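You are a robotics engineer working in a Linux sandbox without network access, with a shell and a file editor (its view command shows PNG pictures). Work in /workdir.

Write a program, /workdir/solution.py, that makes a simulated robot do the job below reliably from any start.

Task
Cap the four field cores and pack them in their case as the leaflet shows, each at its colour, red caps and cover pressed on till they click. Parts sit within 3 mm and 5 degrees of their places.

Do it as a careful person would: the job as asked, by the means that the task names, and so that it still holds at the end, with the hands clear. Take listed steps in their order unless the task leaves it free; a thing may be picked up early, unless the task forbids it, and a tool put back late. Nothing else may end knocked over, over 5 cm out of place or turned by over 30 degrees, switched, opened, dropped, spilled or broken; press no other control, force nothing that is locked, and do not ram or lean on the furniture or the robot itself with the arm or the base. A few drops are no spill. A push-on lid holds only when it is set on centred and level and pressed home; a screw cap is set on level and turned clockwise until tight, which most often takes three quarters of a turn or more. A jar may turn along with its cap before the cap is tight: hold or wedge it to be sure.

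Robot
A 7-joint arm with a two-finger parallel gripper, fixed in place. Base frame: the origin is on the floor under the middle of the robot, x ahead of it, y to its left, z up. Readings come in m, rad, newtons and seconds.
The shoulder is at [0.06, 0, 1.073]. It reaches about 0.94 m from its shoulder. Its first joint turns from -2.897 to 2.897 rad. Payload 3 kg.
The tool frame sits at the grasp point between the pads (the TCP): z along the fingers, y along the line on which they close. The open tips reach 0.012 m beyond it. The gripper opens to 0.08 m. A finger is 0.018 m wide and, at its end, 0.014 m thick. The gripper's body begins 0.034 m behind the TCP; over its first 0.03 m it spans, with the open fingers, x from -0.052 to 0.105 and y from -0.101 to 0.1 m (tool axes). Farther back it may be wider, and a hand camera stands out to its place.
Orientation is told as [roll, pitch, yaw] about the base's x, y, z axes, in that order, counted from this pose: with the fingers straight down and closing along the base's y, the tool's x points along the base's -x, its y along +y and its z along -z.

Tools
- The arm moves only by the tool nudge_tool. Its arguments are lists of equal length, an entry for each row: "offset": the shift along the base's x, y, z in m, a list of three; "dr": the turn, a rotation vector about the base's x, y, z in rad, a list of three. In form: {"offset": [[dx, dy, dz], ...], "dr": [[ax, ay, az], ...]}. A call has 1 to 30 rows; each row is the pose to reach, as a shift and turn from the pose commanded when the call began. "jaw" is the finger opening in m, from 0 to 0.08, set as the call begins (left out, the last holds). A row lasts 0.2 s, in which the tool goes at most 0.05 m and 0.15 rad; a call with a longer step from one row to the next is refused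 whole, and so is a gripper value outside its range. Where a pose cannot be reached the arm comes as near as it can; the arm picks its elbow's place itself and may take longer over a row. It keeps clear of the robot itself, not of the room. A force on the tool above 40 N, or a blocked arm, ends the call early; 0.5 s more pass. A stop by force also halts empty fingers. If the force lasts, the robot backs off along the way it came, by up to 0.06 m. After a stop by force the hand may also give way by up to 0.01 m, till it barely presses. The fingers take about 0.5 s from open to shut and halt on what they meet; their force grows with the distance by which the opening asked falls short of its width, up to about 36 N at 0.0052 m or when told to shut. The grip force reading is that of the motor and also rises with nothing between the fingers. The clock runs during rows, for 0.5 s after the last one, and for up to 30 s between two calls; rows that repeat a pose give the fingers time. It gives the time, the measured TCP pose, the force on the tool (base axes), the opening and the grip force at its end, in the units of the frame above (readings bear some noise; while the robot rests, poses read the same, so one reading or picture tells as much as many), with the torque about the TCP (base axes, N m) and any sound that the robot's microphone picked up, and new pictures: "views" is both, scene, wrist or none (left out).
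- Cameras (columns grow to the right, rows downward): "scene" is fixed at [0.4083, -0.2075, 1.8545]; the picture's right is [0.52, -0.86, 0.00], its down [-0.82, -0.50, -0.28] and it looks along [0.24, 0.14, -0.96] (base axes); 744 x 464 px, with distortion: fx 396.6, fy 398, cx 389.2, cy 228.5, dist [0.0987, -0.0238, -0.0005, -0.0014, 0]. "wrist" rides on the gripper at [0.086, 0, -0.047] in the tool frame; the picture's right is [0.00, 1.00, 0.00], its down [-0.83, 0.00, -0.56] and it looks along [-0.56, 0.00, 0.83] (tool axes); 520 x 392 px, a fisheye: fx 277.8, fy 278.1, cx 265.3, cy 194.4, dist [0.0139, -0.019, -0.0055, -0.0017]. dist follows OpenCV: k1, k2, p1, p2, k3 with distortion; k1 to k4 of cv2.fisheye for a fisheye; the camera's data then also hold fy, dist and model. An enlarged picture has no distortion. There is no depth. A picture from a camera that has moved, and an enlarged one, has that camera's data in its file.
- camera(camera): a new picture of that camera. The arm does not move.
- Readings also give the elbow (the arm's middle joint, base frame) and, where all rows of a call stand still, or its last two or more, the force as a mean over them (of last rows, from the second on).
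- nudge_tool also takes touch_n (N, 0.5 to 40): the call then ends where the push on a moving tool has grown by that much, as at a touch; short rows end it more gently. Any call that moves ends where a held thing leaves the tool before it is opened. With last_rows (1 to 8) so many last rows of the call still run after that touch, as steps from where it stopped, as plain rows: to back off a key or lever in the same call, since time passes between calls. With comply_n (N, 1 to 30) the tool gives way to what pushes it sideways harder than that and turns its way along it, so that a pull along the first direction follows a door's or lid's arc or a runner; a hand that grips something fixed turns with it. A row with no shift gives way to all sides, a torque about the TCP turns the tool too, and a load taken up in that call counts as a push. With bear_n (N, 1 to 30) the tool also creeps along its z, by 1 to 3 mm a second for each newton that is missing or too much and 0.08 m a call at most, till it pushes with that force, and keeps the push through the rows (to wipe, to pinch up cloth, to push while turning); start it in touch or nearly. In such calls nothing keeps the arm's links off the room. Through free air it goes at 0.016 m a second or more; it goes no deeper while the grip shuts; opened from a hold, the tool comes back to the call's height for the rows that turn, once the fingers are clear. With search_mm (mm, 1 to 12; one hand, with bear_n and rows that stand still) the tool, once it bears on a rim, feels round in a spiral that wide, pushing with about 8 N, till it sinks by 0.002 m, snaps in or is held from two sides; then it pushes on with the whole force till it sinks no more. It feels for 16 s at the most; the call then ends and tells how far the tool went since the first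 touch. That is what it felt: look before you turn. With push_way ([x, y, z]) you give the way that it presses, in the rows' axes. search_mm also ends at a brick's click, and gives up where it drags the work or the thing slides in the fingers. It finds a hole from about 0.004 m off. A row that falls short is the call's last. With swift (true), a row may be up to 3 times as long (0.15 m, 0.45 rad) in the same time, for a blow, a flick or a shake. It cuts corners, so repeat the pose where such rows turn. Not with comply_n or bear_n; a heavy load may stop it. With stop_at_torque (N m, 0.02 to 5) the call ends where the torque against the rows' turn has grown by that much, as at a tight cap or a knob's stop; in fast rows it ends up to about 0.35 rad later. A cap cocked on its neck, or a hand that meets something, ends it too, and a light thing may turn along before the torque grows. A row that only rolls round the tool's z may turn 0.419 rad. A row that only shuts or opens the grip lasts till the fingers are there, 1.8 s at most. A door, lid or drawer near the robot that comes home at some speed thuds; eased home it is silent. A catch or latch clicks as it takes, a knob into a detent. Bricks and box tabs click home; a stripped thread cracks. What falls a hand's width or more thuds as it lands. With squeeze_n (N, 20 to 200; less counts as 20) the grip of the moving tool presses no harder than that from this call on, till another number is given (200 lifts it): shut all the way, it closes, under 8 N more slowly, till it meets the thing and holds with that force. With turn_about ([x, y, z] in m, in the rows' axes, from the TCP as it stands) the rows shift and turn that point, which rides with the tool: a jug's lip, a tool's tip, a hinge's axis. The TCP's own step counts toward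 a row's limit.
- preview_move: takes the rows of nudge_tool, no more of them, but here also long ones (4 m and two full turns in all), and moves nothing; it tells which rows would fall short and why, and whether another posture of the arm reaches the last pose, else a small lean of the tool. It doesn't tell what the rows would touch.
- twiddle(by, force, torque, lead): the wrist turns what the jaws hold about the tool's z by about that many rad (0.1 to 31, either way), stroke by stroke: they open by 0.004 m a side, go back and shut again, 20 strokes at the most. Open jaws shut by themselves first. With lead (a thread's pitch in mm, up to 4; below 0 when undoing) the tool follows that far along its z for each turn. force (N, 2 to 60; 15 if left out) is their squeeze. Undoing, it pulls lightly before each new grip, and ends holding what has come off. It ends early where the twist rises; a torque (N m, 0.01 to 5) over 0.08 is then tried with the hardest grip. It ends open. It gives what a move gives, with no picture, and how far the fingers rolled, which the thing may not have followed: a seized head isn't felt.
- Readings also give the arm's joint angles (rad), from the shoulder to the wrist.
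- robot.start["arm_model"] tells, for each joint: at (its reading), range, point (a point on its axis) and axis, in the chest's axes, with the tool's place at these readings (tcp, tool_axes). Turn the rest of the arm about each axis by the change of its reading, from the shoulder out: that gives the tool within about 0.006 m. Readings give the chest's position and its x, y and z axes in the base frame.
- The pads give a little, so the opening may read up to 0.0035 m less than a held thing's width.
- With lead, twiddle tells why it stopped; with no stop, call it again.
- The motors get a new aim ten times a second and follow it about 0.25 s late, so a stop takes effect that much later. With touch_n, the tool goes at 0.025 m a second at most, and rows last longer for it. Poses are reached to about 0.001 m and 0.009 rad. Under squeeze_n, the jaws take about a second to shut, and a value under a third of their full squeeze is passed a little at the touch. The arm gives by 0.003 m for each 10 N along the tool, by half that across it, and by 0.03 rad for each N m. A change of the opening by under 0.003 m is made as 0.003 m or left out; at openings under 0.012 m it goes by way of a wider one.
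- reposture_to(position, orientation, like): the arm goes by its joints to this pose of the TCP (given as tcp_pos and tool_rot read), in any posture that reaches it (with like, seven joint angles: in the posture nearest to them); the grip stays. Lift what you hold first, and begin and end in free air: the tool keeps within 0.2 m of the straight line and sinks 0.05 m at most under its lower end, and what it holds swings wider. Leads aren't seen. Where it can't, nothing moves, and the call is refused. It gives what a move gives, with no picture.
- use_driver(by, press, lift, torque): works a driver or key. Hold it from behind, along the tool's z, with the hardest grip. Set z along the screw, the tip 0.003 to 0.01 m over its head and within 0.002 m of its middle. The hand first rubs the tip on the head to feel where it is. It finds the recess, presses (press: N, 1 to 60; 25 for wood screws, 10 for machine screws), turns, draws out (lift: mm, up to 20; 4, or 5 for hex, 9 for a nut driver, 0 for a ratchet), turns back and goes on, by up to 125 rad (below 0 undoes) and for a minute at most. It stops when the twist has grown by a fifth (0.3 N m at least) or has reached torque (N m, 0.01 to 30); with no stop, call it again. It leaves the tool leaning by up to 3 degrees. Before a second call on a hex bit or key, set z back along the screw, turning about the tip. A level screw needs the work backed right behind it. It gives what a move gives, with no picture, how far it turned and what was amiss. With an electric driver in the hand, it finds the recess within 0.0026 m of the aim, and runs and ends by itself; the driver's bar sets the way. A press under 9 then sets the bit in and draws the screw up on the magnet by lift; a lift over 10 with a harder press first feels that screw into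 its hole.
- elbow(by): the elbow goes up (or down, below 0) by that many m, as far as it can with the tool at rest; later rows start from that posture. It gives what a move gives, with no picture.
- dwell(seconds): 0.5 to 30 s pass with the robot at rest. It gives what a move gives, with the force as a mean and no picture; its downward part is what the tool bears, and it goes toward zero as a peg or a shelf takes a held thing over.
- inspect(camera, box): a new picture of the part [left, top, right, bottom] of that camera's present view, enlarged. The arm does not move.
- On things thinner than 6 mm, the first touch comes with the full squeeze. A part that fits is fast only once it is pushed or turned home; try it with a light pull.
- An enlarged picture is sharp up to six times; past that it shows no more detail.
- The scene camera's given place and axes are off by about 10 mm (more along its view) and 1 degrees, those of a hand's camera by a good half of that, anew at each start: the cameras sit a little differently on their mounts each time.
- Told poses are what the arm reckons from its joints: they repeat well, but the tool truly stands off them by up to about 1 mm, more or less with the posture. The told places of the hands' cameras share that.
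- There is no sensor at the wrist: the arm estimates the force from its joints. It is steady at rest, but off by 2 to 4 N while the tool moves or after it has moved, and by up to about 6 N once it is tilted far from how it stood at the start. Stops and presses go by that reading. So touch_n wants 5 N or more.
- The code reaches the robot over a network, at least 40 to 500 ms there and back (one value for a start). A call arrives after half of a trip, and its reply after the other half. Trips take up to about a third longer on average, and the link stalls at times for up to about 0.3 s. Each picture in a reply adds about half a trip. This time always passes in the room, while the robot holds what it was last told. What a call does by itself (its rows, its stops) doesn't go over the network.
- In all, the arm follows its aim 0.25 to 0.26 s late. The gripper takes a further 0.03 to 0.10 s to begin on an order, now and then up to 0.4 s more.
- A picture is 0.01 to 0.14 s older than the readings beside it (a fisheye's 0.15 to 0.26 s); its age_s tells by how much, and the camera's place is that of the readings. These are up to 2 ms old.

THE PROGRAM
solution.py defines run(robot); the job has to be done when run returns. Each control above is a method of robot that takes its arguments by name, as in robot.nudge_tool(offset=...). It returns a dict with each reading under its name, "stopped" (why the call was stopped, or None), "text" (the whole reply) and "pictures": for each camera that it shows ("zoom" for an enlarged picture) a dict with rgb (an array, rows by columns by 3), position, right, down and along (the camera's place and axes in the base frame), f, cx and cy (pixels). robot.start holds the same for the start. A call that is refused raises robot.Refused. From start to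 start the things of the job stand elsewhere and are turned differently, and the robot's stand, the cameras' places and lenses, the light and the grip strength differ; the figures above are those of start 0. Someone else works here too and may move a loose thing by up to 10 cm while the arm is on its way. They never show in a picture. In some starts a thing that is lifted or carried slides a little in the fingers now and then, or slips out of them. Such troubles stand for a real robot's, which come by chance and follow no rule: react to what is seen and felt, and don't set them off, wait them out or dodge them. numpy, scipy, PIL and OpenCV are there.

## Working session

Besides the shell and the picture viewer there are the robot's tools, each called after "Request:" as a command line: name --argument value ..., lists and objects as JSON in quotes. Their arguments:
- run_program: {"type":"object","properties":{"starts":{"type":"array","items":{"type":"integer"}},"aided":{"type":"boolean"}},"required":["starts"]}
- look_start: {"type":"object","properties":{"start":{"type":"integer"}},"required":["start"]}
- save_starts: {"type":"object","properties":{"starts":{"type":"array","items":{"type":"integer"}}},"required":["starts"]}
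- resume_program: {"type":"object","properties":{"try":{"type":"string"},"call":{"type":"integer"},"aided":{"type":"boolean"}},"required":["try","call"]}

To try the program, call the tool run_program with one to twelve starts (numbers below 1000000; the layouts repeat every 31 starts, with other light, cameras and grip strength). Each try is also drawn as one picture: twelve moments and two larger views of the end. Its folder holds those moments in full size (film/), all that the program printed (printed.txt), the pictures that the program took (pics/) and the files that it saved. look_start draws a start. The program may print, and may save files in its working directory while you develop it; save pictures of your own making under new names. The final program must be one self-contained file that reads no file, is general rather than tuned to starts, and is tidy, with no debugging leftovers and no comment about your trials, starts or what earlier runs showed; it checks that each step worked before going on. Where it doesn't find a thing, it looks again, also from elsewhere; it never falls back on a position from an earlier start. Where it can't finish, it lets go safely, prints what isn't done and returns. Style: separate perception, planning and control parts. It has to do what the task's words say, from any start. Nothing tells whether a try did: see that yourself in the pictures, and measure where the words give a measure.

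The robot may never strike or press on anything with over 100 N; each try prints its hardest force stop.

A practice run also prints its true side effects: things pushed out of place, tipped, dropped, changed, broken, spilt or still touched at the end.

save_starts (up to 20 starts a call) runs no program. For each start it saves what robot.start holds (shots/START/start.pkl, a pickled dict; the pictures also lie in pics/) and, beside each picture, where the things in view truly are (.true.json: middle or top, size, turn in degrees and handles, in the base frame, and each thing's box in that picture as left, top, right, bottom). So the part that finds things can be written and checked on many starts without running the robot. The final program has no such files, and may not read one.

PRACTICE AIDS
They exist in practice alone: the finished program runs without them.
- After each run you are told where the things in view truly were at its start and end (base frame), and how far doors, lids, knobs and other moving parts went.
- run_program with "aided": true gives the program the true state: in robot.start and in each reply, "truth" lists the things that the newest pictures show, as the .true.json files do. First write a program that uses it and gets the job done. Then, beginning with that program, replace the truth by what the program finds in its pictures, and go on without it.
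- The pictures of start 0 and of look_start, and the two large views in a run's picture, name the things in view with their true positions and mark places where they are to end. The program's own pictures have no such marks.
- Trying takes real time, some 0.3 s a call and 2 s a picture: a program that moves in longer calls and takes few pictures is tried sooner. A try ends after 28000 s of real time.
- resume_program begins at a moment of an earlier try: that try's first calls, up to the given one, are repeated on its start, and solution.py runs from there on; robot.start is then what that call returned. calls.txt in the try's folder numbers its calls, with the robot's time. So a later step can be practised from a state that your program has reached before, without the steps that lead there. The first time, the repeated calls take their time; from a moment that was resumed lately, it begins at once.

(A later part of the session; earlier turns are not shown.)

```bash
cd /workdir && ls -la . src dev runs && cat build.sh && cat src/a_head.py src/b_view.py
```

```text
.:
total 112
drwxr-xr-x  8 agent agent  4096 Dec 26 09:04 .
drwxr-xr-x 22 root  root   4096 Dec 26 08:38 ..
-rwxr-xr-x  1 agent agent    53 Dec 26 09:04 build.sh
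drwxr-xr-x  2 agent agent  4096 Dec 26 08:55 dev
-rw-r--r--  1 agent agent   664 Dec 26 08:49 mont.py
drwxr-xr-x  2 agent agent  4096 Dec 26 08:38 pics
drwxr-xr-x 17 agent agent  4096 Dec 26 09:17 runs
drwxr-xr-x 42 agent agent  4096 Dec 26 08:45 shots
-rw-r--r--  1 agent agent 30073 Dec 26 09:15 sol.py
-rw-r--r--  1 agent agent 31371 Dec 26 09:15 solution.py
drwxr-xr-x  2 agent agent  4096 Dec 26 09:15 src
drwxr-xr-x  3 agent agent  4096 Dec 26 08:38 start0
-rw-r--r--  1 agent agent  1018 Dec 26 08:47 stats.py
-rw-r--r--  1 agent agent   495 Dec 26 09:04 t1.py

dev:
total 28
drwxr-xr-x 2 agent agent 4096 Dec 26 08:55 .
drwxr-xr-x 8 agent agent 4096 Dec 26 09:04 ..
-rw-r--r-- 1 agent agent 1422 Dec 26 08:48 base.py
-rw-r--r-- 1 agent agent 1805 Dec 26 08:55 geo1.py
-rw-r--r-- 1 agent agent 2243 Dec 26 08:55 geo2.py
-rw-r--r-- 1 agent agent 5452 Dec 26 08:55 vis0.py

runs:
total 68
drwxr-xr-x 17 agent agent 4096 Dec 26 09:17 .
drwxr-xr-x  8 agent agent 4096 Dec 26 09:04 ..
drwxr-xr-x  4 agent agent 4096 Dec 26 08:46 003_start2
drwxr-xr-x  4 agent agent 4096 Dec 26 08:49 004_start19
drwxr-xr-x  4 agent agent 4096 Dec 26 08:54 005_start19
drwxr-xr-x  4 agent agent 4096 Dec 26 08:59 006_start19
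drwxr-xr-x  4 agent agent 4096 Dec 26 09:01 007_start5
drwxr-xr-x  4 agent agent 4096 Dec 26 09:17 008_start0
drwxr-xr-x  4 agent agent 4096 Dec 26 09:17 008_start1
drwxr-xr-x  4 agent agent 4096 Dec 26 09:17 008_start11
drwxr-xr-x  4 agent agent 4096 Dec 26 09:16 008_start18
drwxr-xr-x  4 agent agent 4096 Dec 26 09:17 008_start23
drwxr-xr-x  4 agent agent 4096 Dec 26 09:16 008_start26
drwxr-xr-x  4 agent agent 4096 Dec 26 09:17 008_start3
drwxr-xr-x  4 agent agent 4096 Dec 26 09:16 008_start30
drwxr-xr-x  4 agent agent 4096 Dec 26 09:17 008_start6
drwxr-xr-x  4 agent agent 4096 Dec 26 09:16 008_start8

src:
total 44
drwxr-xr-x 2 agent agent  4096 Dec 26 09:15 .
drwxr-xr-x 8 agent agent  4096 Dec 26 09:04 ..
-rw-r--r-- 1 agent agent  6839 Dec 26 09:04 a_head.py
-rw-r--r-- 1 agent agent 15435 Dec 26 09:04 b_view.py
-rw-r--r-- 1 agent agent  2768 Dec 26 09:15 c_case.py
-rw-r--r-- 1 agent agent  2266 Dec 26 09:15 g_stance.py
-rw-r--r-- 1 agent agent  2765 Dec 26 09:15 m_arm.py
#!/bin/bash
cd /workdir; cat src/[a-y]_*.py > sol.py
"""Cap four field cores and pack them in their case.

The leaflet's order is kept: foot caps into the wells, each core into the foot cap at its
colour (label to the front), red caps pressed on, the cover pressed on.

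Parts of this file: measures, perception, planning, control, and the job that joins them.
Lengths are in metres, angles in radians, forces in newtons.
"""
import itertools
from dataclasses import dataclass, field

import cv2
import numpy as np
from scipy.ndimage import maximum_filter, uniform_filter1d
from scipy.optimize import linear_sum_assignment

# ======================================================================================
# Measures
# ======================================================================================

# The case. Its frame: origin in the middle of the deck, x along the row, y to the back.
DECK_HEIGHT = 0.024
DECK_HALF = (0.157, 0.043)
BASE_X, BASE_Y, BASE_TOP = 0.1672, (-0.0654, 0.0535), -0.0078
WELLS = (np.arange(4) - 1.5) * 0.076
WELL_MOUTH, WELL_BORE, WELL_CHAMFER, WELL_DEPTH = 0.031, 0.03025, 0.0012, 0.008
TAG_HALF, TAG_Y = 0.0241, (-0.0641, -0.0509)

# The cover. Its frame: origin in the middle of the handle's bar, x along the bar.
BAR_HALF = (0.054, 0.008, 0.007)
LEG_HALF, LEG_X = (0.007, 0.008, 0.008), 0.047
HANDLE_BEVEL = 0.002
SHELL_HALF = (0.162, 0.048, 0.0315)
BAR_HEIGHT = 0.086

# The leaflet. Its frame: origin in the middle of its lower edge, y to the back.
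LEAFLET_HALF_WIDTH, LEAFLET_HEIGHT, LEAFLET_LEAN, LEAFLET_DEPTH = 0.21, 0.265, 0.135, 0.195


@dataclass(frozen=True)
class Kind:
    """A sort of part. A round part's frame lies in its middle, z along its axis."""
    name: str
    radius: float       # half the width between the pads
    half: float         # from its frame down to its underside
    seat: float         # height of its underside over the deck, once in place
    rim: float          # height over the deck of the rim that it has to pass
    grip: float         # height of the TCP over its underside
    squeeze: float
    snaps: bool = False


FOOT = Kind("foot cap", 0.0294, 0.0083, -0.008, 0.0, 0.0185, 24)
CORE = Kind("core", 0.0265, 0.025, -0.005, 0.009, 0.038, 36)
CAP = Kind("red cap", 0.0294, 0.0063, 0.037, 0.045, 0.0145, 30, True)
COVER = Kind("cover", 0.008, BAR_HEIGHT, -0.008, 0.0, BAR_HEIGHT - 0.002, 36, True)
CORE_BORE = 0.0249
COLOURS = ("yellow", "green", "blue", "white")

# The robot. Hand boxes are (lowest corner, highest corner) in the tool frame.
SHOULDER = np.array([0.06, 0.0, 1.073])
ARM_SPAN, WRIST_DROP, WRIST_OFFSET = 0.7194, 0.207, 0.088
ROLL_RANGE = (-1.9, 3.45)
JAW_OPEN, FINGER_TIP = 0.08, 0.012
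CAMERA_AT, CAMERA_ALONG = np.array([0.086, 0, -0.047]), np.array([-0.56, 0, 0.83])
HAND_BOXES = (((-0.022, -0.103, -0.06), (0.022, 0.103, -0.034)),
              ((-0.032, -0.103, -0.16), (0.032, 0.103, -0.06)),
              ((-0.052, -0.02, -0.09), (-0.02, 0.02, -0.038)),
              ((0.02, -0.018, -0.1), (0.108, 0.018, -0.04)),
              ((-0.06, -0.06, -0.3), (0.06, 0.06, -0.11)))
DOWN = np.diag([-1.0, 1.0, -1.0])
X, Y, Z = np.eye(3)


def finger_boxes(jaw):
    """The boxes that hold the two fingers at an opening."""
    steps = ((0.0, 0.014, -0.008, FINGER_TIP), (0.004, 0.02, -0.018, -0.008),
             (0.006, 0.027, -0.034, -0.018))
    return [((-0.0095, min(s * (jaw / 2 + a), s * (jaw / 2 + b)), z0),
             (0.0095, max(s * (jaw / 2 + a), s * (jaw / 2 + b)), z1))
            for s in (-1, 1) for a, b, z0, z1 in steps]


class Setback(Exception):
    """A step did not work; it may work at another try."""


class Stuck(Exception):
    """The job cannot go on."""


# ======================================================================================
# Geometry
# ======================================================================================

def unit(v):
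    return v / (np.linalg.norm(v, axis=-1, keepdims=True) + 1e-12)


def wrap(angle):
    return (angle + np.pi) % (2 * np.pi) - np.pi


def heading(angle):
    return np.stack([np.cos(angle), np.sin(angle), np.zeros_like(angle, float)], -1)


def turn(vector):
    """The rotation matrices of rotation vectors."""
    vector = np.asarray(vector, float)
    angle = np.linalg.norm(vector, axis=-1)[..., None, None]
    k = np.cross(np.eye(3), unit(vector)[..., None, :])
    return np.eye(3) + np.sin(angle) * k + (1 - np.cos(angle)) * k @ k


def turn_vector(matrix):
    return cv2.Rodrigues(np.ascontiguousarray(matrix))[0].ravel()


def swing(a, b):
    """The rotation vector of the shortest turn from direction a to direction b."""
    axis = np.cross(a, b)
    if np.linalg.norm(axis) < 1e-9:
        return np.zeros(3) if a @ b > 0 else np.pi * unit(np.cross(a, X if abs(a[0]) < 0.9 else Y))
    return unit(axis) * np.arctan2(np.linalg.norm(axis), a @ b)


def grid(*axes):
    return np.stack(np.meshgrid(*axes, indexing="ij"), -1).reshape(-1, len(axes))


def spread(limit, step):
    """Values from -limit to limit, zero among them."""
    n = int(round(limit / step))
    return np.arange(-n, n + 1) * step


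@dataclass
class Pose:
    """A place and axes (as columns); both may hold a stack of poses."""
    p: np.ndarray
    axes: np.ndarray = field(default_factory=lambda: np.eye(3))

    @staticmethod
    def level(p, yaw):
        return Pose(np.asarray(p, float), turn(np.multiply.outer(yaw, Z)))

    def __matmul__(self, other):
        return Pose(self.p + (self.axes @ other.p[..., None])[..., 0], self.axes @ other.axes)

    def __getitem__(self, i):
        return Pose(self.p[i], self.axes[i])

    def inverse(self):
        return Pose(-self.p @ self.axes, self.axes.T)

    def out(self, points):
        """Points of this frame, told in the outer frame."""
        points = np.asarray(points, float)
        origin = self.p[..., None, :] if self.p.ndim > 1 else self.p
        return points @ np.swapaxes(self.axes, -1, -2) + origin

    def into(self, points):
        return (points - self.p) @ self.axes

    def moved(self, step):
        """This pose shifted and turned along its own axes by (x, y, z, rx, ry, rz)."""
        return self @ Pose(step[..., :3], turn(step[..., 3:]))

    @property
    def yaw(self):
        return np.arctan2(self.axes[1, 0], self.axes[0, 0])

    @property
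    def tilt(self):
        return np.arccos(np.clip(self.axes[2, 2], -1, 1))


def box_points(low, high, step):
    """Points on the faces of a box."""
    points = grid(*[np.linspace(a, b, int(np.ceil((b - a) / step)) + 1) for a, b in zip(low, high)])
    return points[(np.isclose(points, low) | np.isclose(points, high)).any(1)]


def round_points(kind):
    """Points on the side of a round part."""
    ring = kind.radius * heading(np.linspace(0, 2 * np.pi, 20, endpoint=False))
    return np.concatenate([ring + z * Z for z in (-kind.half, 0, kind.half)])


# ======================================================================================
# Perception: pictures, and fitting a shape's edges to them
# ======================================================================================

class View:
    """One picture with its camera. The mount is the error of the camera's told pose."""

    def __init__(self, picture, mount):
        self.rgb = picture["rgb"]
        self.size = np.array(self.rgb.shape[1::-1])
        u, _, vt = np.linalg.svd(np.column_stack([picture[k] for k in ("right", "down", "along")]))
        self.told = Pose(np.array(picture["position"], float), u @ vt)
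        self.focal = np.array([picture["f"], picture.get("fy", picture["f"])])
        self.centre = np.array([picture["cx"], picture["cy"]])
        self.model, self.dist = picture.get("model"), picture.get("dist")
        self.smooth = cv2.GaussianBlur(self.rgb.astype(np.float32), (0, 0), 0.8)
        self.clear = np.zeros(self.rgb.shape[:2], np.uint8)
        self.clear[3:-3, 3:-3] = 1
        self.layers = {}
        self.set_mount(mount)

    def set_mount(self, mount):
        self.camera = self.told.moved(mount)

    def project(self, points):
        q = self.camera.into(points)
        if self.model == "fisheye":
            r = np.hypot(q[..., 0], q[..., 1]) + 1e-12
            angle = np.minimum(np.arctan2(r, q[..., 2]), 1.3)
            bent = angle * np.polyval([*self.dist[3::-1], 1], angle ** 2)
            xy = q[..., :2] * (bent / r)[..., None]
        else:
            xy = np.clip(q[..., :2] / np.maximum(q[..., 2:], 1e-4), -2, 2)
            if self.model:
                k1, k2, _, _, k3 = self.dist
                xy = xy * np.polyval([k3, k2, k1, 1], np.minimum((xy ** 2).sum(-1), 2))[..., None]
        return xy * self.focal + self.centre

    def layer(self, name):
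        """The picture in terms that depend little on the light."""
        if name not in self.layers:
            red, green, blue = np.moveaxis(self.smooth + 4, 2, 0)
            self.layers[name] = {
                "light": lambda: np.log((red + green + blue) / 3 + 25),
                "value": lambda: np.log(self.smooth.max(2) + 25),
                "blue": lambda: np.log(blue + 25),
                "unred": lambda: 2 * (green - red) / (green + red + 8),
                "colour": lambda: np.log(self.smooth + 25),
            }[name]()
        return self.layers[name]

    @staticmethod
    def read(image, pixels, how=cv2.INTER_LINEAR):
        flat = pixels.reshape(-1, 2).astype(np.float32)
        maps = np.pad(flat, ((0, -len(flat) % 1024), (0, 0))).reshape(-1, 1024, 2)
        values = cv2.remap(image, maps, None, how).reshape(-1, *image.shape[2:])[:len(flat)]
        return values.reshape(pixels.shape[:-1] + image.shape[2:])

    def shows(self, pixels, mask=None):
        return self.read(self.clear if mask is None else mask, pixels, cv2.INTER_NEAREST) > 0

    def without(self, bodies):
        """The mask of clear pixels, less those that convex bodies (point sets) cover."""
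        mask = self.clear.copy()
        for points in bodies:
            ahead = points[self.camera.into(points)[:, 2] > 0.005]
            if len(ahead) > 2:
                hull = cv2.convexHull(np.round(self.project(ahead)).astype(np.int32))
                cv2.fillConvexPoly(mask, hull, 0)
                cv2.polylines(mask, [hull], True, 0, 7)
        return mask

    def pixel_size(self, point):
        return np.linalg.norm(point - self.camera.p, axis=-1) / self.focal[0]


@dataclass
class Edges:
    """Points on a shape's edges in its own frame. The layer grows along `outward`; on the
    layer "colour" it may change either way."""
    layer: str
    points: np.ndarray
    along: np.ndarray
    outward: np.ndarray
    valid: np.ndarray


def join(parts):
    """One set of edges for each layer."""
    joined = []
    for layer in dict.fromkeys(e.layer for e in parts):
        same = [e for e in parts if e.layer == layer]
        joined.append(Edges(layer, *[np.concatenate([getattr(e, k) for e in same], -2)
                                     for k in ("points", "along", "outward")],
                            np.concatenate([e.valid for e in same], -1)))
    return joined


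def edges(layer, eye, points, along, outward, valid=True):
    """Edges with all arrays brought to one shape, for one eye or a stack of eyes."""
    arrays = np.broadcast_arrays(points, along, outward, eye[..., None, :])[:3]
    return Edges(layer, *arrays, np.broadcast_to(valid, arrays[0].shape[:-1]))


def stretch(a, b, count):
    """Points evenly between two ends, and their direction."""
    a, b = np.asarray(a, float), np.asarray(b, float)
    return a + (np.arange(count)[:, None] + 1) / (count + 1) * (b - a), unit(b - a)


def rectangle(xs, ys, z, counts):
    """The sides of a level rectangle: points, direction, outward."""
    for y, outward in zip(ys, (-Y, Y)):
        yield *stretch((xs[0], y, z), (xs[1], y, z), counts[0]), outward
    for x, outward in zip(xs, (-X, X)):
        yield *stretch((x, ys[0], z), (x, ys[1], z), counts[1]), outward


def case_shape(eye):
    parts = [edges("light", eye, p, t, -n) for p, t, n in
             rectangle((-DECK_HALF[0], DECK_HALF[0]), (-DECK_HALF[1], DECK_HALF[1]), 0, (48, 16))]
    ring = heading(np.linspace(0, 2 * np.pi, 40, endpoint=False))
    for x in WELLS:
        facing = (ring * unit((eye[..., None, :] - x * X - WELL_MOUTH * ring) * (X + Y))).sum(-1)
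        along = np.cross(Z, ring)
        parts.append(edges("light", eye, x * X + WELL_MOUTH * ring, along, ring, facing > 0.3))
        parts.append(edges("light", eye, x * X + WELL_BORE * ring - WELL_CHAMFER * Z, along, ring,
                           facing < -0.3))
        for p, t, n in rectangle((x - TAG_HALF, x + TAG_HALF), TAG_Y, BASE_TOP, (8, 4)):
            over_deck = p[:, 1] - BASE_TOP * (eye[..., 1:2] - p[:, 1]) / (eye[..., 2:] - BASE_TOP)
            parts.append(edges("light", eye, p, t, -n, over_deck < -DECK_HALF[1] - 0.002))
    return join(parts)


def round_shape(kind):
    """The outline of a round part as an eye sees it; for a core also the rim round its soil."""
    layer = {FOOT: "light", CAP: "unred", CORE: "colour"}[kind]
    steps = np.linspace(-1, 1, 42)[1:-1]

    def shape(eye):
        bearing = np.arctan2(eye[..., 1:2], eye[..., :1])
        away = np.hypot(eye[..., :1], eye[..., 1:2])
        graze = np.arccos(np.minimum(kind.radius / (away + 1e-9), 1))
        parts = []
        for end in (1, -1):
            face_seen = end * eye[..., 2:] > kind.half
            ring = heading(np.where(face_seen, bearing + np.pi + steps * (np.pi - graze),
                                    bearing + steps * graze))
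            outward = np.where(face_seen[..., None], ring, unit(ring + end * Z))
            parts.append(edges(layer, eye, kind.radius * ring + end * kind.half * Z,
                               np.cross(Z, ring), outward, face_seen | (graze > 0.5)))
            side = heading(bearing + end * graze)
            heights = np.linspace(-1, 1, int(kind.half / 0.002) + 2)[1:-1, None] * kind.half * Z
            parts.append(edges(layer, eye, kind.radius * side + heights, Z, side, graze > 0.5))
        if kind is CORE:
            ring = heading(np.linspace(0, 2 * np.pi, 100, endpoint=False))
            parts[0].valid = np.zeros_like(parts[0].valid)
            parts.append(edges("blue", eye, CORE_BORE * ring + kind.half * Z, np.cross(Z, ring), ring,
                               eye[..., 2:] > kind.half + 0.1 * away))
        return join(parts)

    return shape


def crosses_box(points, eye, centre, half):
    """Whether the lines through an eye and points pass through a box."""
    ray = eye - points
    ray = np.where(abs(ray) < 1e-9, 1e-9, ray)
    a, b = (centre - half - points) / ray, (centre + half - points) / ray
    return np.minimum(a, b).max(-1) < np.maximum(a, b).min(-1)


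def handle_shape(eye):
    """The outline of the cover's handle: a bar on two legs, all with rounded edges."""
    leg_z = -BAR_HALF[2] - LEG_HALF[2]
    boxes = [(np.zeros(3), np.array(BAR_HALF))]
    boxes += [(np.array([x, 0, leg_z]), np.array(LEG_HALF)) for x in (-LEG_X, LEG_X)]
    parts, eyes = [], eye[..., None, :]
    for centre, half in boxes:
        inner = half - HANDLE_BEVEL
        for k, s1, s2 in itertools.product(range(3), (-1, 1), (-1, 1)):
            along, n1, n2 = np.eye(3)[k], s1 * np.eye(3)[k - 1], s2 * np.eye(3)[k - 2]
            middle = centre + (n1 + n2) * inner
            points, _ = stretch(middle - along * inner, middle + along * inner,
                                30 if inner[k] > 0.02 else 5)
            outward = unit(np.cross(along, eyes - points))
            outward = outward * np.sign(outward @ (n1 + n2))[..., None]
            valid = (outward @ n1 > -0.02) & (outward @ n2 > -0.02)
            points = points + HANDLE_BEVEL * outward
            for other, other_half in boxes:
                if other is not centre:
                    valid = valid & ~crosses_box(points + 0.001 * outward, eyes, other, other_half)
            parts.append(edges("light", eye, points, along, outward, valid))
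    return join(parts)


def leaflet_shape(eye):
    """The sides and the top of the leaflet."""
    top = np.array([0, LEAFLET_LEAN, LEAFLET_HEIGHT])
    side = LEAFLET_HALF_WIDTH * X
    return join([edges("blue", eye, *stretch(s * side, s * side + top, 16), -s * X) for s in (-1, 1)]
                + [edges("blue", eye, *stretch(top - side, top + side, 16), -unit(top))])


def shape_of(kind):
    return handle_shape if kind is COVER else round_shape(kind)


def edge_normals(view, points, along, outward):
    """Where edge points lie in a picture, and the outward direction there."""
    pixels = view.project(points)
    normals = unit(view.project(points + 1e-4 * along) - pixels)[..., ::-1] * (1, -1)
    side = ((view.project(points + 1e-4 * outward) - pixels) * normals).sum(-1, keepdims=True)
    return pixels, normals * np.sign(side)


def contrast(views, shape, poses, gap, thin=1, full=0.4):
    """For each of a stack of poses, how clearly the pictures show the shape's edges, to within
    a gap: 0 for not at all, 1 for all over."""
    total, count = np.zeros(len(poses.p)), np.zeros(len(poses.p))
    for view, start in itertools.product(views, range(0, len(poses.p), 1000)):
        some = slice(start, start + 1000)
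        batch = poses[some]
        eye = ((view.camera.p - batch.p)[:, None] @ batch.axes)[:, 0]
        for e in shape(eye):
            used = np.flatnonzero(e.valid.any(0))[::thin]
            if not len(used):
                continue
            points, across = e.points[:, used], gap * e.outward[:, used]
            inner, outer = (view.project(batch.out(points + s * across)) for s in (-1, 1))
            step = view.read(view.layer(e.layer), outer) - view.read(view.layer(e.layer), inner)
            if e.layer == "colour":
                step = abs(step).max(-1)
            seen = e.valid[:, used] & view.shows(inner) & view.shows(outer)
            total[some] += (np.clip(step / full, -1, 1) * seen).sum(1)
            count[some] += seen.sum(1)
    return total / np.maximum(count, max(0.6 * count.max(), 1))


def find_edges(view, shape, pose, reach, mask):
    """Search across each edge point for the edge in the picture. Gives the points, their pull
    (pixels for each metre of shift), the edge's offset in pixels and whether there was one."""
    found = []
    span = max(2.0, reach / view.pixel_size(pose.p))
    offsets = spread(span + 1, 0.5)
    for e in shape(pose.into(view.camera.p)):
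        points = pose.out(e.points[e.valid])
        pixels, normals = edge_normals(view, points, e.along[e.valid] @ pose.axes.T,
                                       e.outward[e.valid] @ pose.axes.T)
        seen = view.shows(pixels + 2 * normals, mask) & view.shows(pixels - 2 * normals, mask)
        if not seen.any():
            continue
        points, pixels, normals = points[seen], pixels[seen], normals[seen]
        line = pixels[:, None] + offsets[:, None] * normals[:, None]
        profile = view.read(view.layer(e.layer), line)
        slope = profile[:, 2:] - profile[:, :-2]
        if e.layer == "colour":
            slope = np.linalg.norm(slope, axis=-1) / 2
        slope = slope * view.shows(line[:, 1:-1], mask)
        a, b, c = slope[:, :-2], slope[:, 1:-1], slope[:, 2:]
        merit = b * ((b >= a) & (b >= c)) * np.exp(-0.5 * (offsets[2:-2] / span) ** 2)
        k, i = merit.argmax(1), np.arange(len(points))
        a, b, c = a[i, k], b[i, k], c[i, k]
        offset = offsets[2:-2][k] + 0.25 * (a - c) / np.minimum(a - 2 * b + c, -1e-6)
        pull = np.stack([((view.project(points + 1e-5 * d) - pixels) * normals).sum(1) / 1e-5
                         for d in np.eye(3)], 1)
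        found.append((points, pull, offset, (merit[i, k] > 0) & (b > 0.02)))
    return [np.concatenate(x) for x in zip(*found)] if found else None


@dataclass
class Fit:
    pose: Pose
    support: float      # share of the edge points in view that lie on an edge
    count: int          # edge points in view
    mount: np.ndarray


def fit_edges(views, shape, pose, leeway, reaches, hidden=(), mount=None, prior=None):
    """Move a shape till its edges lie on those in the pictures. The leeway tells how far each
    of its six freedoms may be off the prior (by default the first pose); a reach is how far a
    round searches. With a mount, the camera's mount is fitted as well."""
    prior = prior or pose
    masks = [view.without(hidden) for view in views]
    stiffness = 1 / (np.array([*leeway, *[0.01] * 3, *[0.02] * 3]) + 1e-7) ** 2
    n = 6 if mount is None else 12
    support, count = 0.0, 0
    for reach in reaches:
        rows, offsets, near, count = [], [], [], 0
        for view, mask in zip(views, masks):
            found = find_edges(view, shape, pose, reach, mask)
            if found is None:
                continue
            count += len(found[0])
            points, pull, offset = (x[found[3]] for x in found[:3])
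            rows.append(np.hstack([
                pull @ pose.axes, np.cross(points - pose.p, pull) @ pose.axes,
                -pull @ view.camera.axes, -np.cross(points - view.camera.p, pull) @ view.camera.axes]))
            offsets.append(offset)
            near.append(np.full(len(offset), max(0.8, 0.0005 / view.pixel_size(pose.p))))
        if sum(map(len, offsets)) < 12:
            return Fit(pose, 0.0, count, mount)
        rows, offsets = np.vstack(rows)[:, :n], np.concatenate(offsets)
        off = prior.inverse() @ pose
        off = np.concatenate([off.p, turn_vector(off.axes), np.zeros(6) if mount is None else mount])
        step = np.zeros(n)
        for _ in range(10):
            miss = offsets - rows @ step
            weight = 1 / (1 + (miss / max(0.3, 1.2 * np.median(abs(miss)))) ** 2) ** 2
            step = np.linalg.solve(rows.T @ (rows * weight[:, None]) + np.diag(stiffness[:n]),
                                   rows.T @ (weight * offsets) - (stiffness * off)[:n])
        support = (abs(offsets - rows @ step) < np.concatenate(near)).sum() / count
        pose = pose.moved(step[:6])
        if mount is not None:
            mount = mount + step[6:]
            for view in views:
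                view.set_mount(mount)
    return Fit(pose, support, count, mount)
```

```bash
cd /workdir && cat src/c_case.py src/g_stance.py src/m_arm.py t1.py mont.py; sed -n '/^import pickle,time/,$p' solution.py
```

```text
# ======================================================================================
# Perception: the case
# ======================================================================================

def case_template(step):
    """How bright and how grey the case is, seen from above."""
    x, y = np.meshgrid(spread(0.18, step), spread(0.078, step))
    bright, grey = np.full(x.shape, 0.5), np.zeros(x.shape)
    base = (abs(x) < BASE_X) & (y > BASE_Y[0]) & (y < BASE_Y[1])
    bright[base], grey[base] = -0.3, 0.5
    bright[(abs(x) < DECK_HALF[0]) & (abs(y) < DECK_HALF[1])] = 0.4
    for well in WELLS:
        bright[np.hypot(x - well, y) < WELL_MOUTH] = -0.1
        bright[(abs(x - well) < TAG_HALF) & (y > TAG_Y[0]) & (y < TAG_Y[1])] = 0.4
    return cv2.GaussianBlur(np.dstack([bright, grey]).astype(np.float32), (0, 0), 0.8)


def find_case(view):
    """The case's pose from one picture, or None. The height of the deck is searched too."""
    step, count = 0.005, 110
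    template = case_template(step)
    red, _, blue = np.moveaxis(view.smooth + 4, 2, 0)
    image = np.dstack([view.layer("value"), np.clip(np.log(blue / red), -0.8, 0.3)])
    offsets = np.stack(np.meshgrid(*[spread(count * step, step)] * 2), -1) @ np.eye(2, 3)
    dither = np.float32(0.05) * (np.indices(offsets.shape[:2]).sum(0) % 2)
    sight = view.camera.axes[:, 2]
    guesses = []
    for height in np.arange(0.67, 0.87, 0.03):
        middle = view.camera.p + sight * (height - view.camera.p[2]) / sight[2]
        pixels = view.project(middle + offsets)
        plan, seen = view.read(image, pixels), view.shows(pixels)
        plan[~seen] = plan[seen].mean(0)
        best = (-np.inf, None)
        for yaw in np.radians(np.arange(0, 360, 5)):
            warp = cv2.getRotationMatrix2D((count, count), np.degrees(yaw), 1)
            turned = cv2.warpAffine(plan, warp, plan.shape[:2], borderMode=cv2.BORDER_REPLICATE)
            match = sum(cv2.matchTemplate(turned[..., c] + dither, template[..., c].copy(),
                                          cv2.TM_CCOEFF_NORMED) for c in (0, 1))
            _, score, _, at = cv2.minMaxLoc(match)
            if score > best[0]:
                xy = (np.add(at, np.array(template.shape[1::-1]) // 2) - count) * step
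                best = (score, Pose.level(Pose.level(middle, yaw).out([*xy, 0]), yaw))
        guesses.append(best)
    fits = [fit_edges([view], case_shape, pose, (0.02, 0.02, 0.03, 0.01, 0.01, 0.1),
                      (0.008, 0.006, 0.004, 0.003, 0.002, 0.002))
            for _, pose in sorted(guesses, key=lambda g: -g[0])[:3]]
    best = max(fits, key=lambda f: f.support * min(f.count, 300))
    return Pose.level(best.pose.p, best.pose.yaw) if best.support > 0.6 and best.count > 250 else None


# ======================================================================================
# Planning: stances of the hand
# A stance is (x, y, z, lean about x, lean about y, yaw). Its yaw is not wrapped, so that
# the straight way between two stances never passes the end of the last joint.
# ======================================================================================

def make_stance(p, yaw, pitch=0.0):
    """A stance; with a pitch above zero the fingers point toward the camera's side."""
    p, yaw, pitch = np.asarray(p, float), np.asarray(yaw, float), np.asarray(pitch, float)
    columns = np.broadcast_arrays(p[..., 0], p[..., 1], p[..., 2],
                                  -pitch * np.sin(yaw), pitch * np.cos(yaw), yaw)
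    return np.stack(columns, -1)


def shifted(stance, shift):
    return stance + np.concatenate([shift, np.zeros_like(shift)], -1)


def hand_pose(stance):
    lean = stance[..., 3:] * (1, 1, 0)
    return Pose(stance[..., :3], turn(lean) @ turn(stance[..., 5:] * Z) @ DOWN)


def stance_of(hand, near_yaw):
    lean = swing(-Z, hand.axes[:, 2])
    yaw = Pose(hand.p, turn(-lean) @ hand.axes @ DOWN).yaw
    return np.array([*hand.p, *lean[:2], near_yaw + wrap(yaw - near_yaw)])


def bearing_of(p):
    return np.arctan2(p[..., 1] - SHOULDER[1], p[..., 0] - SHOULDER[0])


def range_of(p):
    return np.hypot(p[..., 0] - SHOULDER[0], p[..., 1] - SHOULDER[1])


def slack(stance):
    """How much farther the arm could stretch at a stance; far below zero past the last joint."""
    hand = hand_pose(stance)
    along = hand.axes[..., 2]
    to_flange = hand.p - WRIST_DROP * along - SHOULDER
    axial = (to_flange * along).sum(-1)
    across = np.sqrt(np.maximum((to_flange ** 2).sum(-1) - axial ** 2, 0))
    roll = stance[..., 5] - bearing_of(hand.p)
    usable = (roll >= ROLL_RANGE[0]) & (roll <= ROLL_RANGE[1]) & (range_of(hand.p) > 0.27)
    return np.where(usable, ARM_SPAN - np.hypot(axial, across - WRIST_OFFSET), -1.0)


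def viewing_stance(target, yaw, distance, pitch=0.0):
    """The stance from which the hand camera looks straight at a point."""
    axes = hand_pose(make_stance(np.zeros(3), yaw, pitch)).axes
    return make_stance(target - axes @ (CAMERA_AT + distance * CAMERA_ALONG), yaw, pitch)


# ======================================================================================
# Control
# ======================================================================================

class Arm:
    """Moves the hand, takes its pictures and keeps its last readings."""

    def __init__(self, robot):
        self.robot = robot
        self.mount = np.zeros(6)
        self.sounds = []
        self.stance = np.zeros(6)
        self.note(robot.start, 0.0)

    def note(self, reply, near_yaw):
        roll, pitch, yaw = reply["tool_rot"]
        self.hand = Pose(np.array(reply["tcp_pos"], float),
                         turn(yaw * Z) @ turn(pitch * Y) @ turn(roll * X) @ DOWN)
        self.stance = stance_of(self.hand, near_yaw)
        self.width = reply["width"]
        self.force = np.array(reply.get("mean force") or reply["wrist_force"], float)
        self.listen(reply)

    def listen(self, reply):
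        if reply.get("heard"):
            self.sounds.append(str(reply["heard"]))

    def send(self, stances, **options):
        """One call through these stances, counted from where the hand stands. True if it ran
        to its end."""
        hands = hand_pose(np.asarray(stances))
        reply = self.robot.nudge_tool(
            offset=(hands.p - self.hand.p).tolist(),
            dr=[turn_vector(axes @ self.hand.axes.T).tolist() for axes in hands.axes], **options)
        self.note(reply, (self.stance[5] + stances[-1][5]) / 2)
        return not reply["stopped"]

    def go(self, goal, step=0.045, rest=1, **options):
        """Go straight to a stance, easing in and out. True unless something stopped the hand."""
        change = goal - self.stance
        rows = int(np.ceil(1.5 * max(np.linalg.norm(change[:3]) / step,
                                     (abs(change[5]) + np.hypot(*change[3:5])) / 0.14, 0.1)))
        t = np.minimum(np.arange(1, rows + rest + 1) / rows, 1)
        way = self.stance + (t * t * (3 - 2 * t))[:, None] * change
        size = 30 if abs(change[5]) < 2.7 else 20
        return all(self.send(part, **options) for part in np.array_split(way, -(-len(way) // size)))

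    def look(self, box=None):
        """A picture from the hand camera, whole or a part enlarged, with the fingers masked."""
        if box is None:
            reply = self.robot.camera(camera="wrist")
        else:
            reply = self.robot.inspect(camera="wrist", box=[int(v) for v in box])
        self.listen(reply)
        view = View(reply["pictures"]["wrist" if box is None else "zoom"], self.mount)
        view.clear = view.without([self.hand.out(box_points(np.subtract(low, 0.002), np.add(high, 0.002), 0.01))
                                   for low, high in finger_boxes(self.width)])
        return view


from sol import *
import pickle,json,time
for s in range(0,24):
    d=pickle.load(open(f'shots/{s}/start.pkl','rb'))
    t=[x for c in ('scene','wrist') for x in json.load(open(f'shots/{s}/pics/000_{c}.true.json'))['things'] if x['name']=='core case'][:1]
    v=View(d['pictures']['wrist'],np.zeros(6)); t0=time.time()
    c=find_case(v)
    print(s,None if c is None else (c.out([0,-.006,-.012]).round(3),round(np.degrees(c.yaw),1)),[(x['centre'],x['yaw']) for x in t],round(time.time()-t0,1))
import sys,glob
from PIL import Image, ImageDraw
def mont(files,out,cols=4,size=None):
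    ims=[Image.open(f).convert('RGB') for f in files]
    if size: ims=[im.resize((size,int(size*im.height/im.width))) for im in ims]
    w=max(i.width for i in ims); h=max(i.height for i in ims)
    rows=(len(ims)+cols-1)//cols
    W=Image.new('RGB',(w*cols,h*rows))
    for k,(im,f) in enumerate(zip(ims,files)):
        ImageDraw.Draw(im).text((3,3),f.split('/')[-1],fill=(255,255,0))
        W.paste(im,((k%cols)*w,(k//cols)*h))
    W.save(out)
if __name__=='__main__':
    cols=int(sys.argv[1]); size=int(sys.argv[2])
    mont(sys.argv[3:],'/tmp/m.png',cols,size or None)
import pickle,time
class Spy:
    def __init__(s,r): s.r=r; s.start=r.start; s.Refused=r.Refused; s.log=[]
    def __getattr__(s,k):
        def f(**kw):
            x=getattr(s.r,k)(**kw)
            if x.get('pictures'): s.log.append(dict(pic=list(x['pictures'].values())[0],hand=(s.arm.hand.p,s.arm.hand.axes),width=s.arm.width))
            return x
        return f
def run(robot):
    spy=Spy(robot); arm=Arm(spy); spy.arm=arm
    b=bearing_of(arm.hand.p)
    arm.go(shifted(arm.stance,(1.12-arm.stance[2])*Z))
    for d in (0,-.6,.6):
        arm.go(make_stance(np.array([.06,0,1.15])+.45*heading(b+d),b+d,.15),rest=2)
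        case=find_case(arm.look())
        print(d,case and (case.p.round(4),np.degrees(case.yaw)))
        if case: break
    back=case.yaw+np.pi/2
    for x,y,yaw,d,pitch in [(-.36,.06,.2,.42,.3),(0,.16,0,.45,.2),(.36,.06,-.2,.42,.3)]:
        arm.go(viewing_stance(case.out([x,y,0]),back+yaw,d,pitch),rest=2); arm.look()
    for x,y,yaw,d,pitch in [(.04,0,-1.2,.27,0),(-.1,0,0,.27,0),(.1,0,0,.25,0.2),(-.03,0,1.57,.2,0),(0,0.04,1.57,.3,.3),(0,0,3.0,.27,0.3)]:
        s=viewing_stance(case.out([x,y,0]),back+yaw,d,pitch); print(s.round(2),slack(s).round(3))
        arm.go(s,rest=2); arm.look(); arm.look([100,35,430,355])
    pickle.dump(spy.log,open('log.pkl','wb'))
```

```bash
cd /workdir && sed -i 's/dither = np.float32(0.05) \* (np.indices(offsets.shape\[:2\]).sum(0) % 2)/dither = (0.05 * (np.indices(offsets.shape[:2]).sum(0) % 2)).astype(np.float32)/' src/c_case.py && sed -n '/^import pickle,time/,$p' solution.py > dev/tail_collect.py && ./build.sh && python3 t1.py
```

```text
0 None [([0.649, -0.02, 0.752], -90.0)] 1.7
1 None [([0.438, 0.339, 0.752], -45.0)] 1.5
2 (array([0.514, 0.264, 0.76 ]), np.float64(-45.0)) [] 1.6
3 (array([0.472, 0.45 , 0.757]), np.float64(-44.5)) [] 1.4
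4 (array([0.498, 0.395, 0.763]), np.float64(-44.7)) [([0.508, 0.409, 0.752], -45.0)] 1.5
5 (array([0.408, 0.437, 0.752]), np.float64(-45.4)) [([0.402, 0.445, 0.752], -45.0)] 1.7
6 (array([0.473, 0.449, 0.759]), np.float64(-45.0)) [([0.473, 0.445, 0.752], -45.0)] 1.5
7 (array([0.514, 0.402, 0.748]), np.float64(-45.3)) [] 1.5
8 (array([0.427, 0.331, 0.761]), np.float64(-45.4)) [([0.438, 0.339, 0.752], -45.0)] 1.5
9 (array([0.496, 0.339, 0.755]), np.float64(-44.9)) [([0.508, 0.339, 0.752], -45.0)] 1.5
10 (array([0.436, 0.407, 0.752]), np.float64(-45.4)) [([0.438, 0.409, 0.752], -45.0)] 1.5
11 None [] 1.5
12 (array([0.473, 0.447, 0.757]), np.float64(-44.3)) [([0.473, 0.445, 0.752], -45.0)] 1.5
13 None [([0.473, 0.374, 0.752], -45.0)] 1.5
14 (array([0.467, 0.37 , 0.751]), np.float64(-45.4)) [([0.473, 0.374, 0.752], -45.0)] 1.5
15 (array([0.405, 0.439, 0.747]), np.float64(-45.2)) [([0.402, 0.445, 0.752], -45.0)] 1.6
16 (array([0.497, 0.405, 0.764]), np.float64(-44.6)) [([0.508, 0.409, 0.752], -45.0)] 1.4
17 (array([0.43 , 0.404, 0.749]), np.float64(-45.5)) [([0.438, 0.409, 0.752], -45.0)] 1.4
18 None [([0.367, 0.409, 0.752], -45.0)] 1.4
19 (array([0.554, 0.026, 0.755]), np.float64(-89.7)) [([0.549, 0.03, 0.752], -90.0)] 1.4
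20 (array([0.474, 0.376, 0.746]), np.float64(-45.0)) [([0.473, 0.374, 0.752], -45.0)] 1.4
21 (array([0.438, 0.333, 0.759]), np.float64(-44.7)) [] 1.5
22 (array([0.533, 0.3  , 0.758]), np.float64(-45.3)) [([0.544, 0.303, 0.752], -45.0)] 1.5
23 (array([0.546, 0.441, 0.742]), np.float64(-44.7)) [] 1.5
```

```bash
cd /workdir && cat sol.py dev/tail_collect.py > solution.py
```

```text
(no output)
```

Request:
run_program --starts '[0]' --aided true

```text
start 0: the program ran to its end; ended at 44 s after 27 calls; force stops 0; side effects: none; picture: runs/009_start0/film.png
truly, at the start (base frame, m): foot cap middle [0.636, 0.27, 0.748], turned 54.0 degrees; field core middle [0.493, 0.338, 0.765], turned 28.0 degrees; foot cap middle [0.591, 0.377, 0.748], turned 29.0 degrees; field core middle [0.535, -0.21, 0.765], turned -133.0 degrees; foot cap middle [0.791, 0.239, 0.748], turned -110.0 degrees; field core middle [0.498, -0.364, 0.765], turned -119.0 degrees; foot cap middle [0.876, 0.332, 0.748], turned -29.0 degrees; field core middle [0.536, 0.227, 0.765], turned 66.0 degrees; top cap middle [0.633, -0.245, 0.746], turned 30.0 degrees; top cap middle [0.647, -0.424, 0.746], turned -52.0 degrees; top cap middle [0.813, -0.242, 0.746], turned -81.0 degrees; top cap middle [0.79, -0.386, 0.746], turned 70.0 degrees; case cover middle [0.779, 0.001, 0.786], turned -91.0 degrees; core case middle [0.649, -0.02, 0.752], turned -90.0 degrees
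truly, at the end (base frame, m): foot cap middle [0.636, 0.27, 0.748], turned 54.0 degrees; field core middle [0.493, 0.338, 0.765], turned 28.0 degrees; foot cap middle [0.591, 0.377, 0.748], turned 29.0 degrees; field core middle [0.535, -0.21, 0.765], turned -133.0 degrees; foot cap middle [0.791, 0.239, 0.748], turned -110.0 degrees; field core middle [0.498, -0.364, 0.765], turned -119.0 degrees; foot cap middle [0.876, 0.332, 0.748], turned -29.0 degrees; field core middle [0.536, 0.227, 0.765], turned 66.0 degrees; top cap middle [0.633, -0.245, 0.746], turned 30.0 degrees; top cap middle [0.647, -0.424, 0.746], turned -52.0 degrees; top cap middle [0.813, -0.242, 0.746], turned -81.0 degrees; top cap middle [0.79, -0.386, 0.746], turned 70.0 degrees; case cover middle [0.779, 0.001, 0.786], turned -91.0 degrees; core case middle [0.649, -0.02, 0.752], turned -90.0 degrees; leaflet middle [1.008, 0.004, 0.873], turned -89.0 degrees
0 (array([ 0.6521, -0.0265,  0.7695]), np.float64(-89.85897865519382))
[ 0.63 -0.01  0.95  0.    0.   -1.2 ] 0.232
[ 0.59  0.07  0.95 -0.    0.    0.  ] 0.268
[ 0.63 -0.13  0.94 -0.    0.2   0.  ] 0.174
[ 0.65 -0.02  0.89 -0.   -0.    1.57] 0.214
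[ 0.69 -0.05  0.99 -0.3  -0.    1.57] 0.164
[ 0.66 -0.03  0.96 -0.04 -0.3   3.  ] 0.258
```

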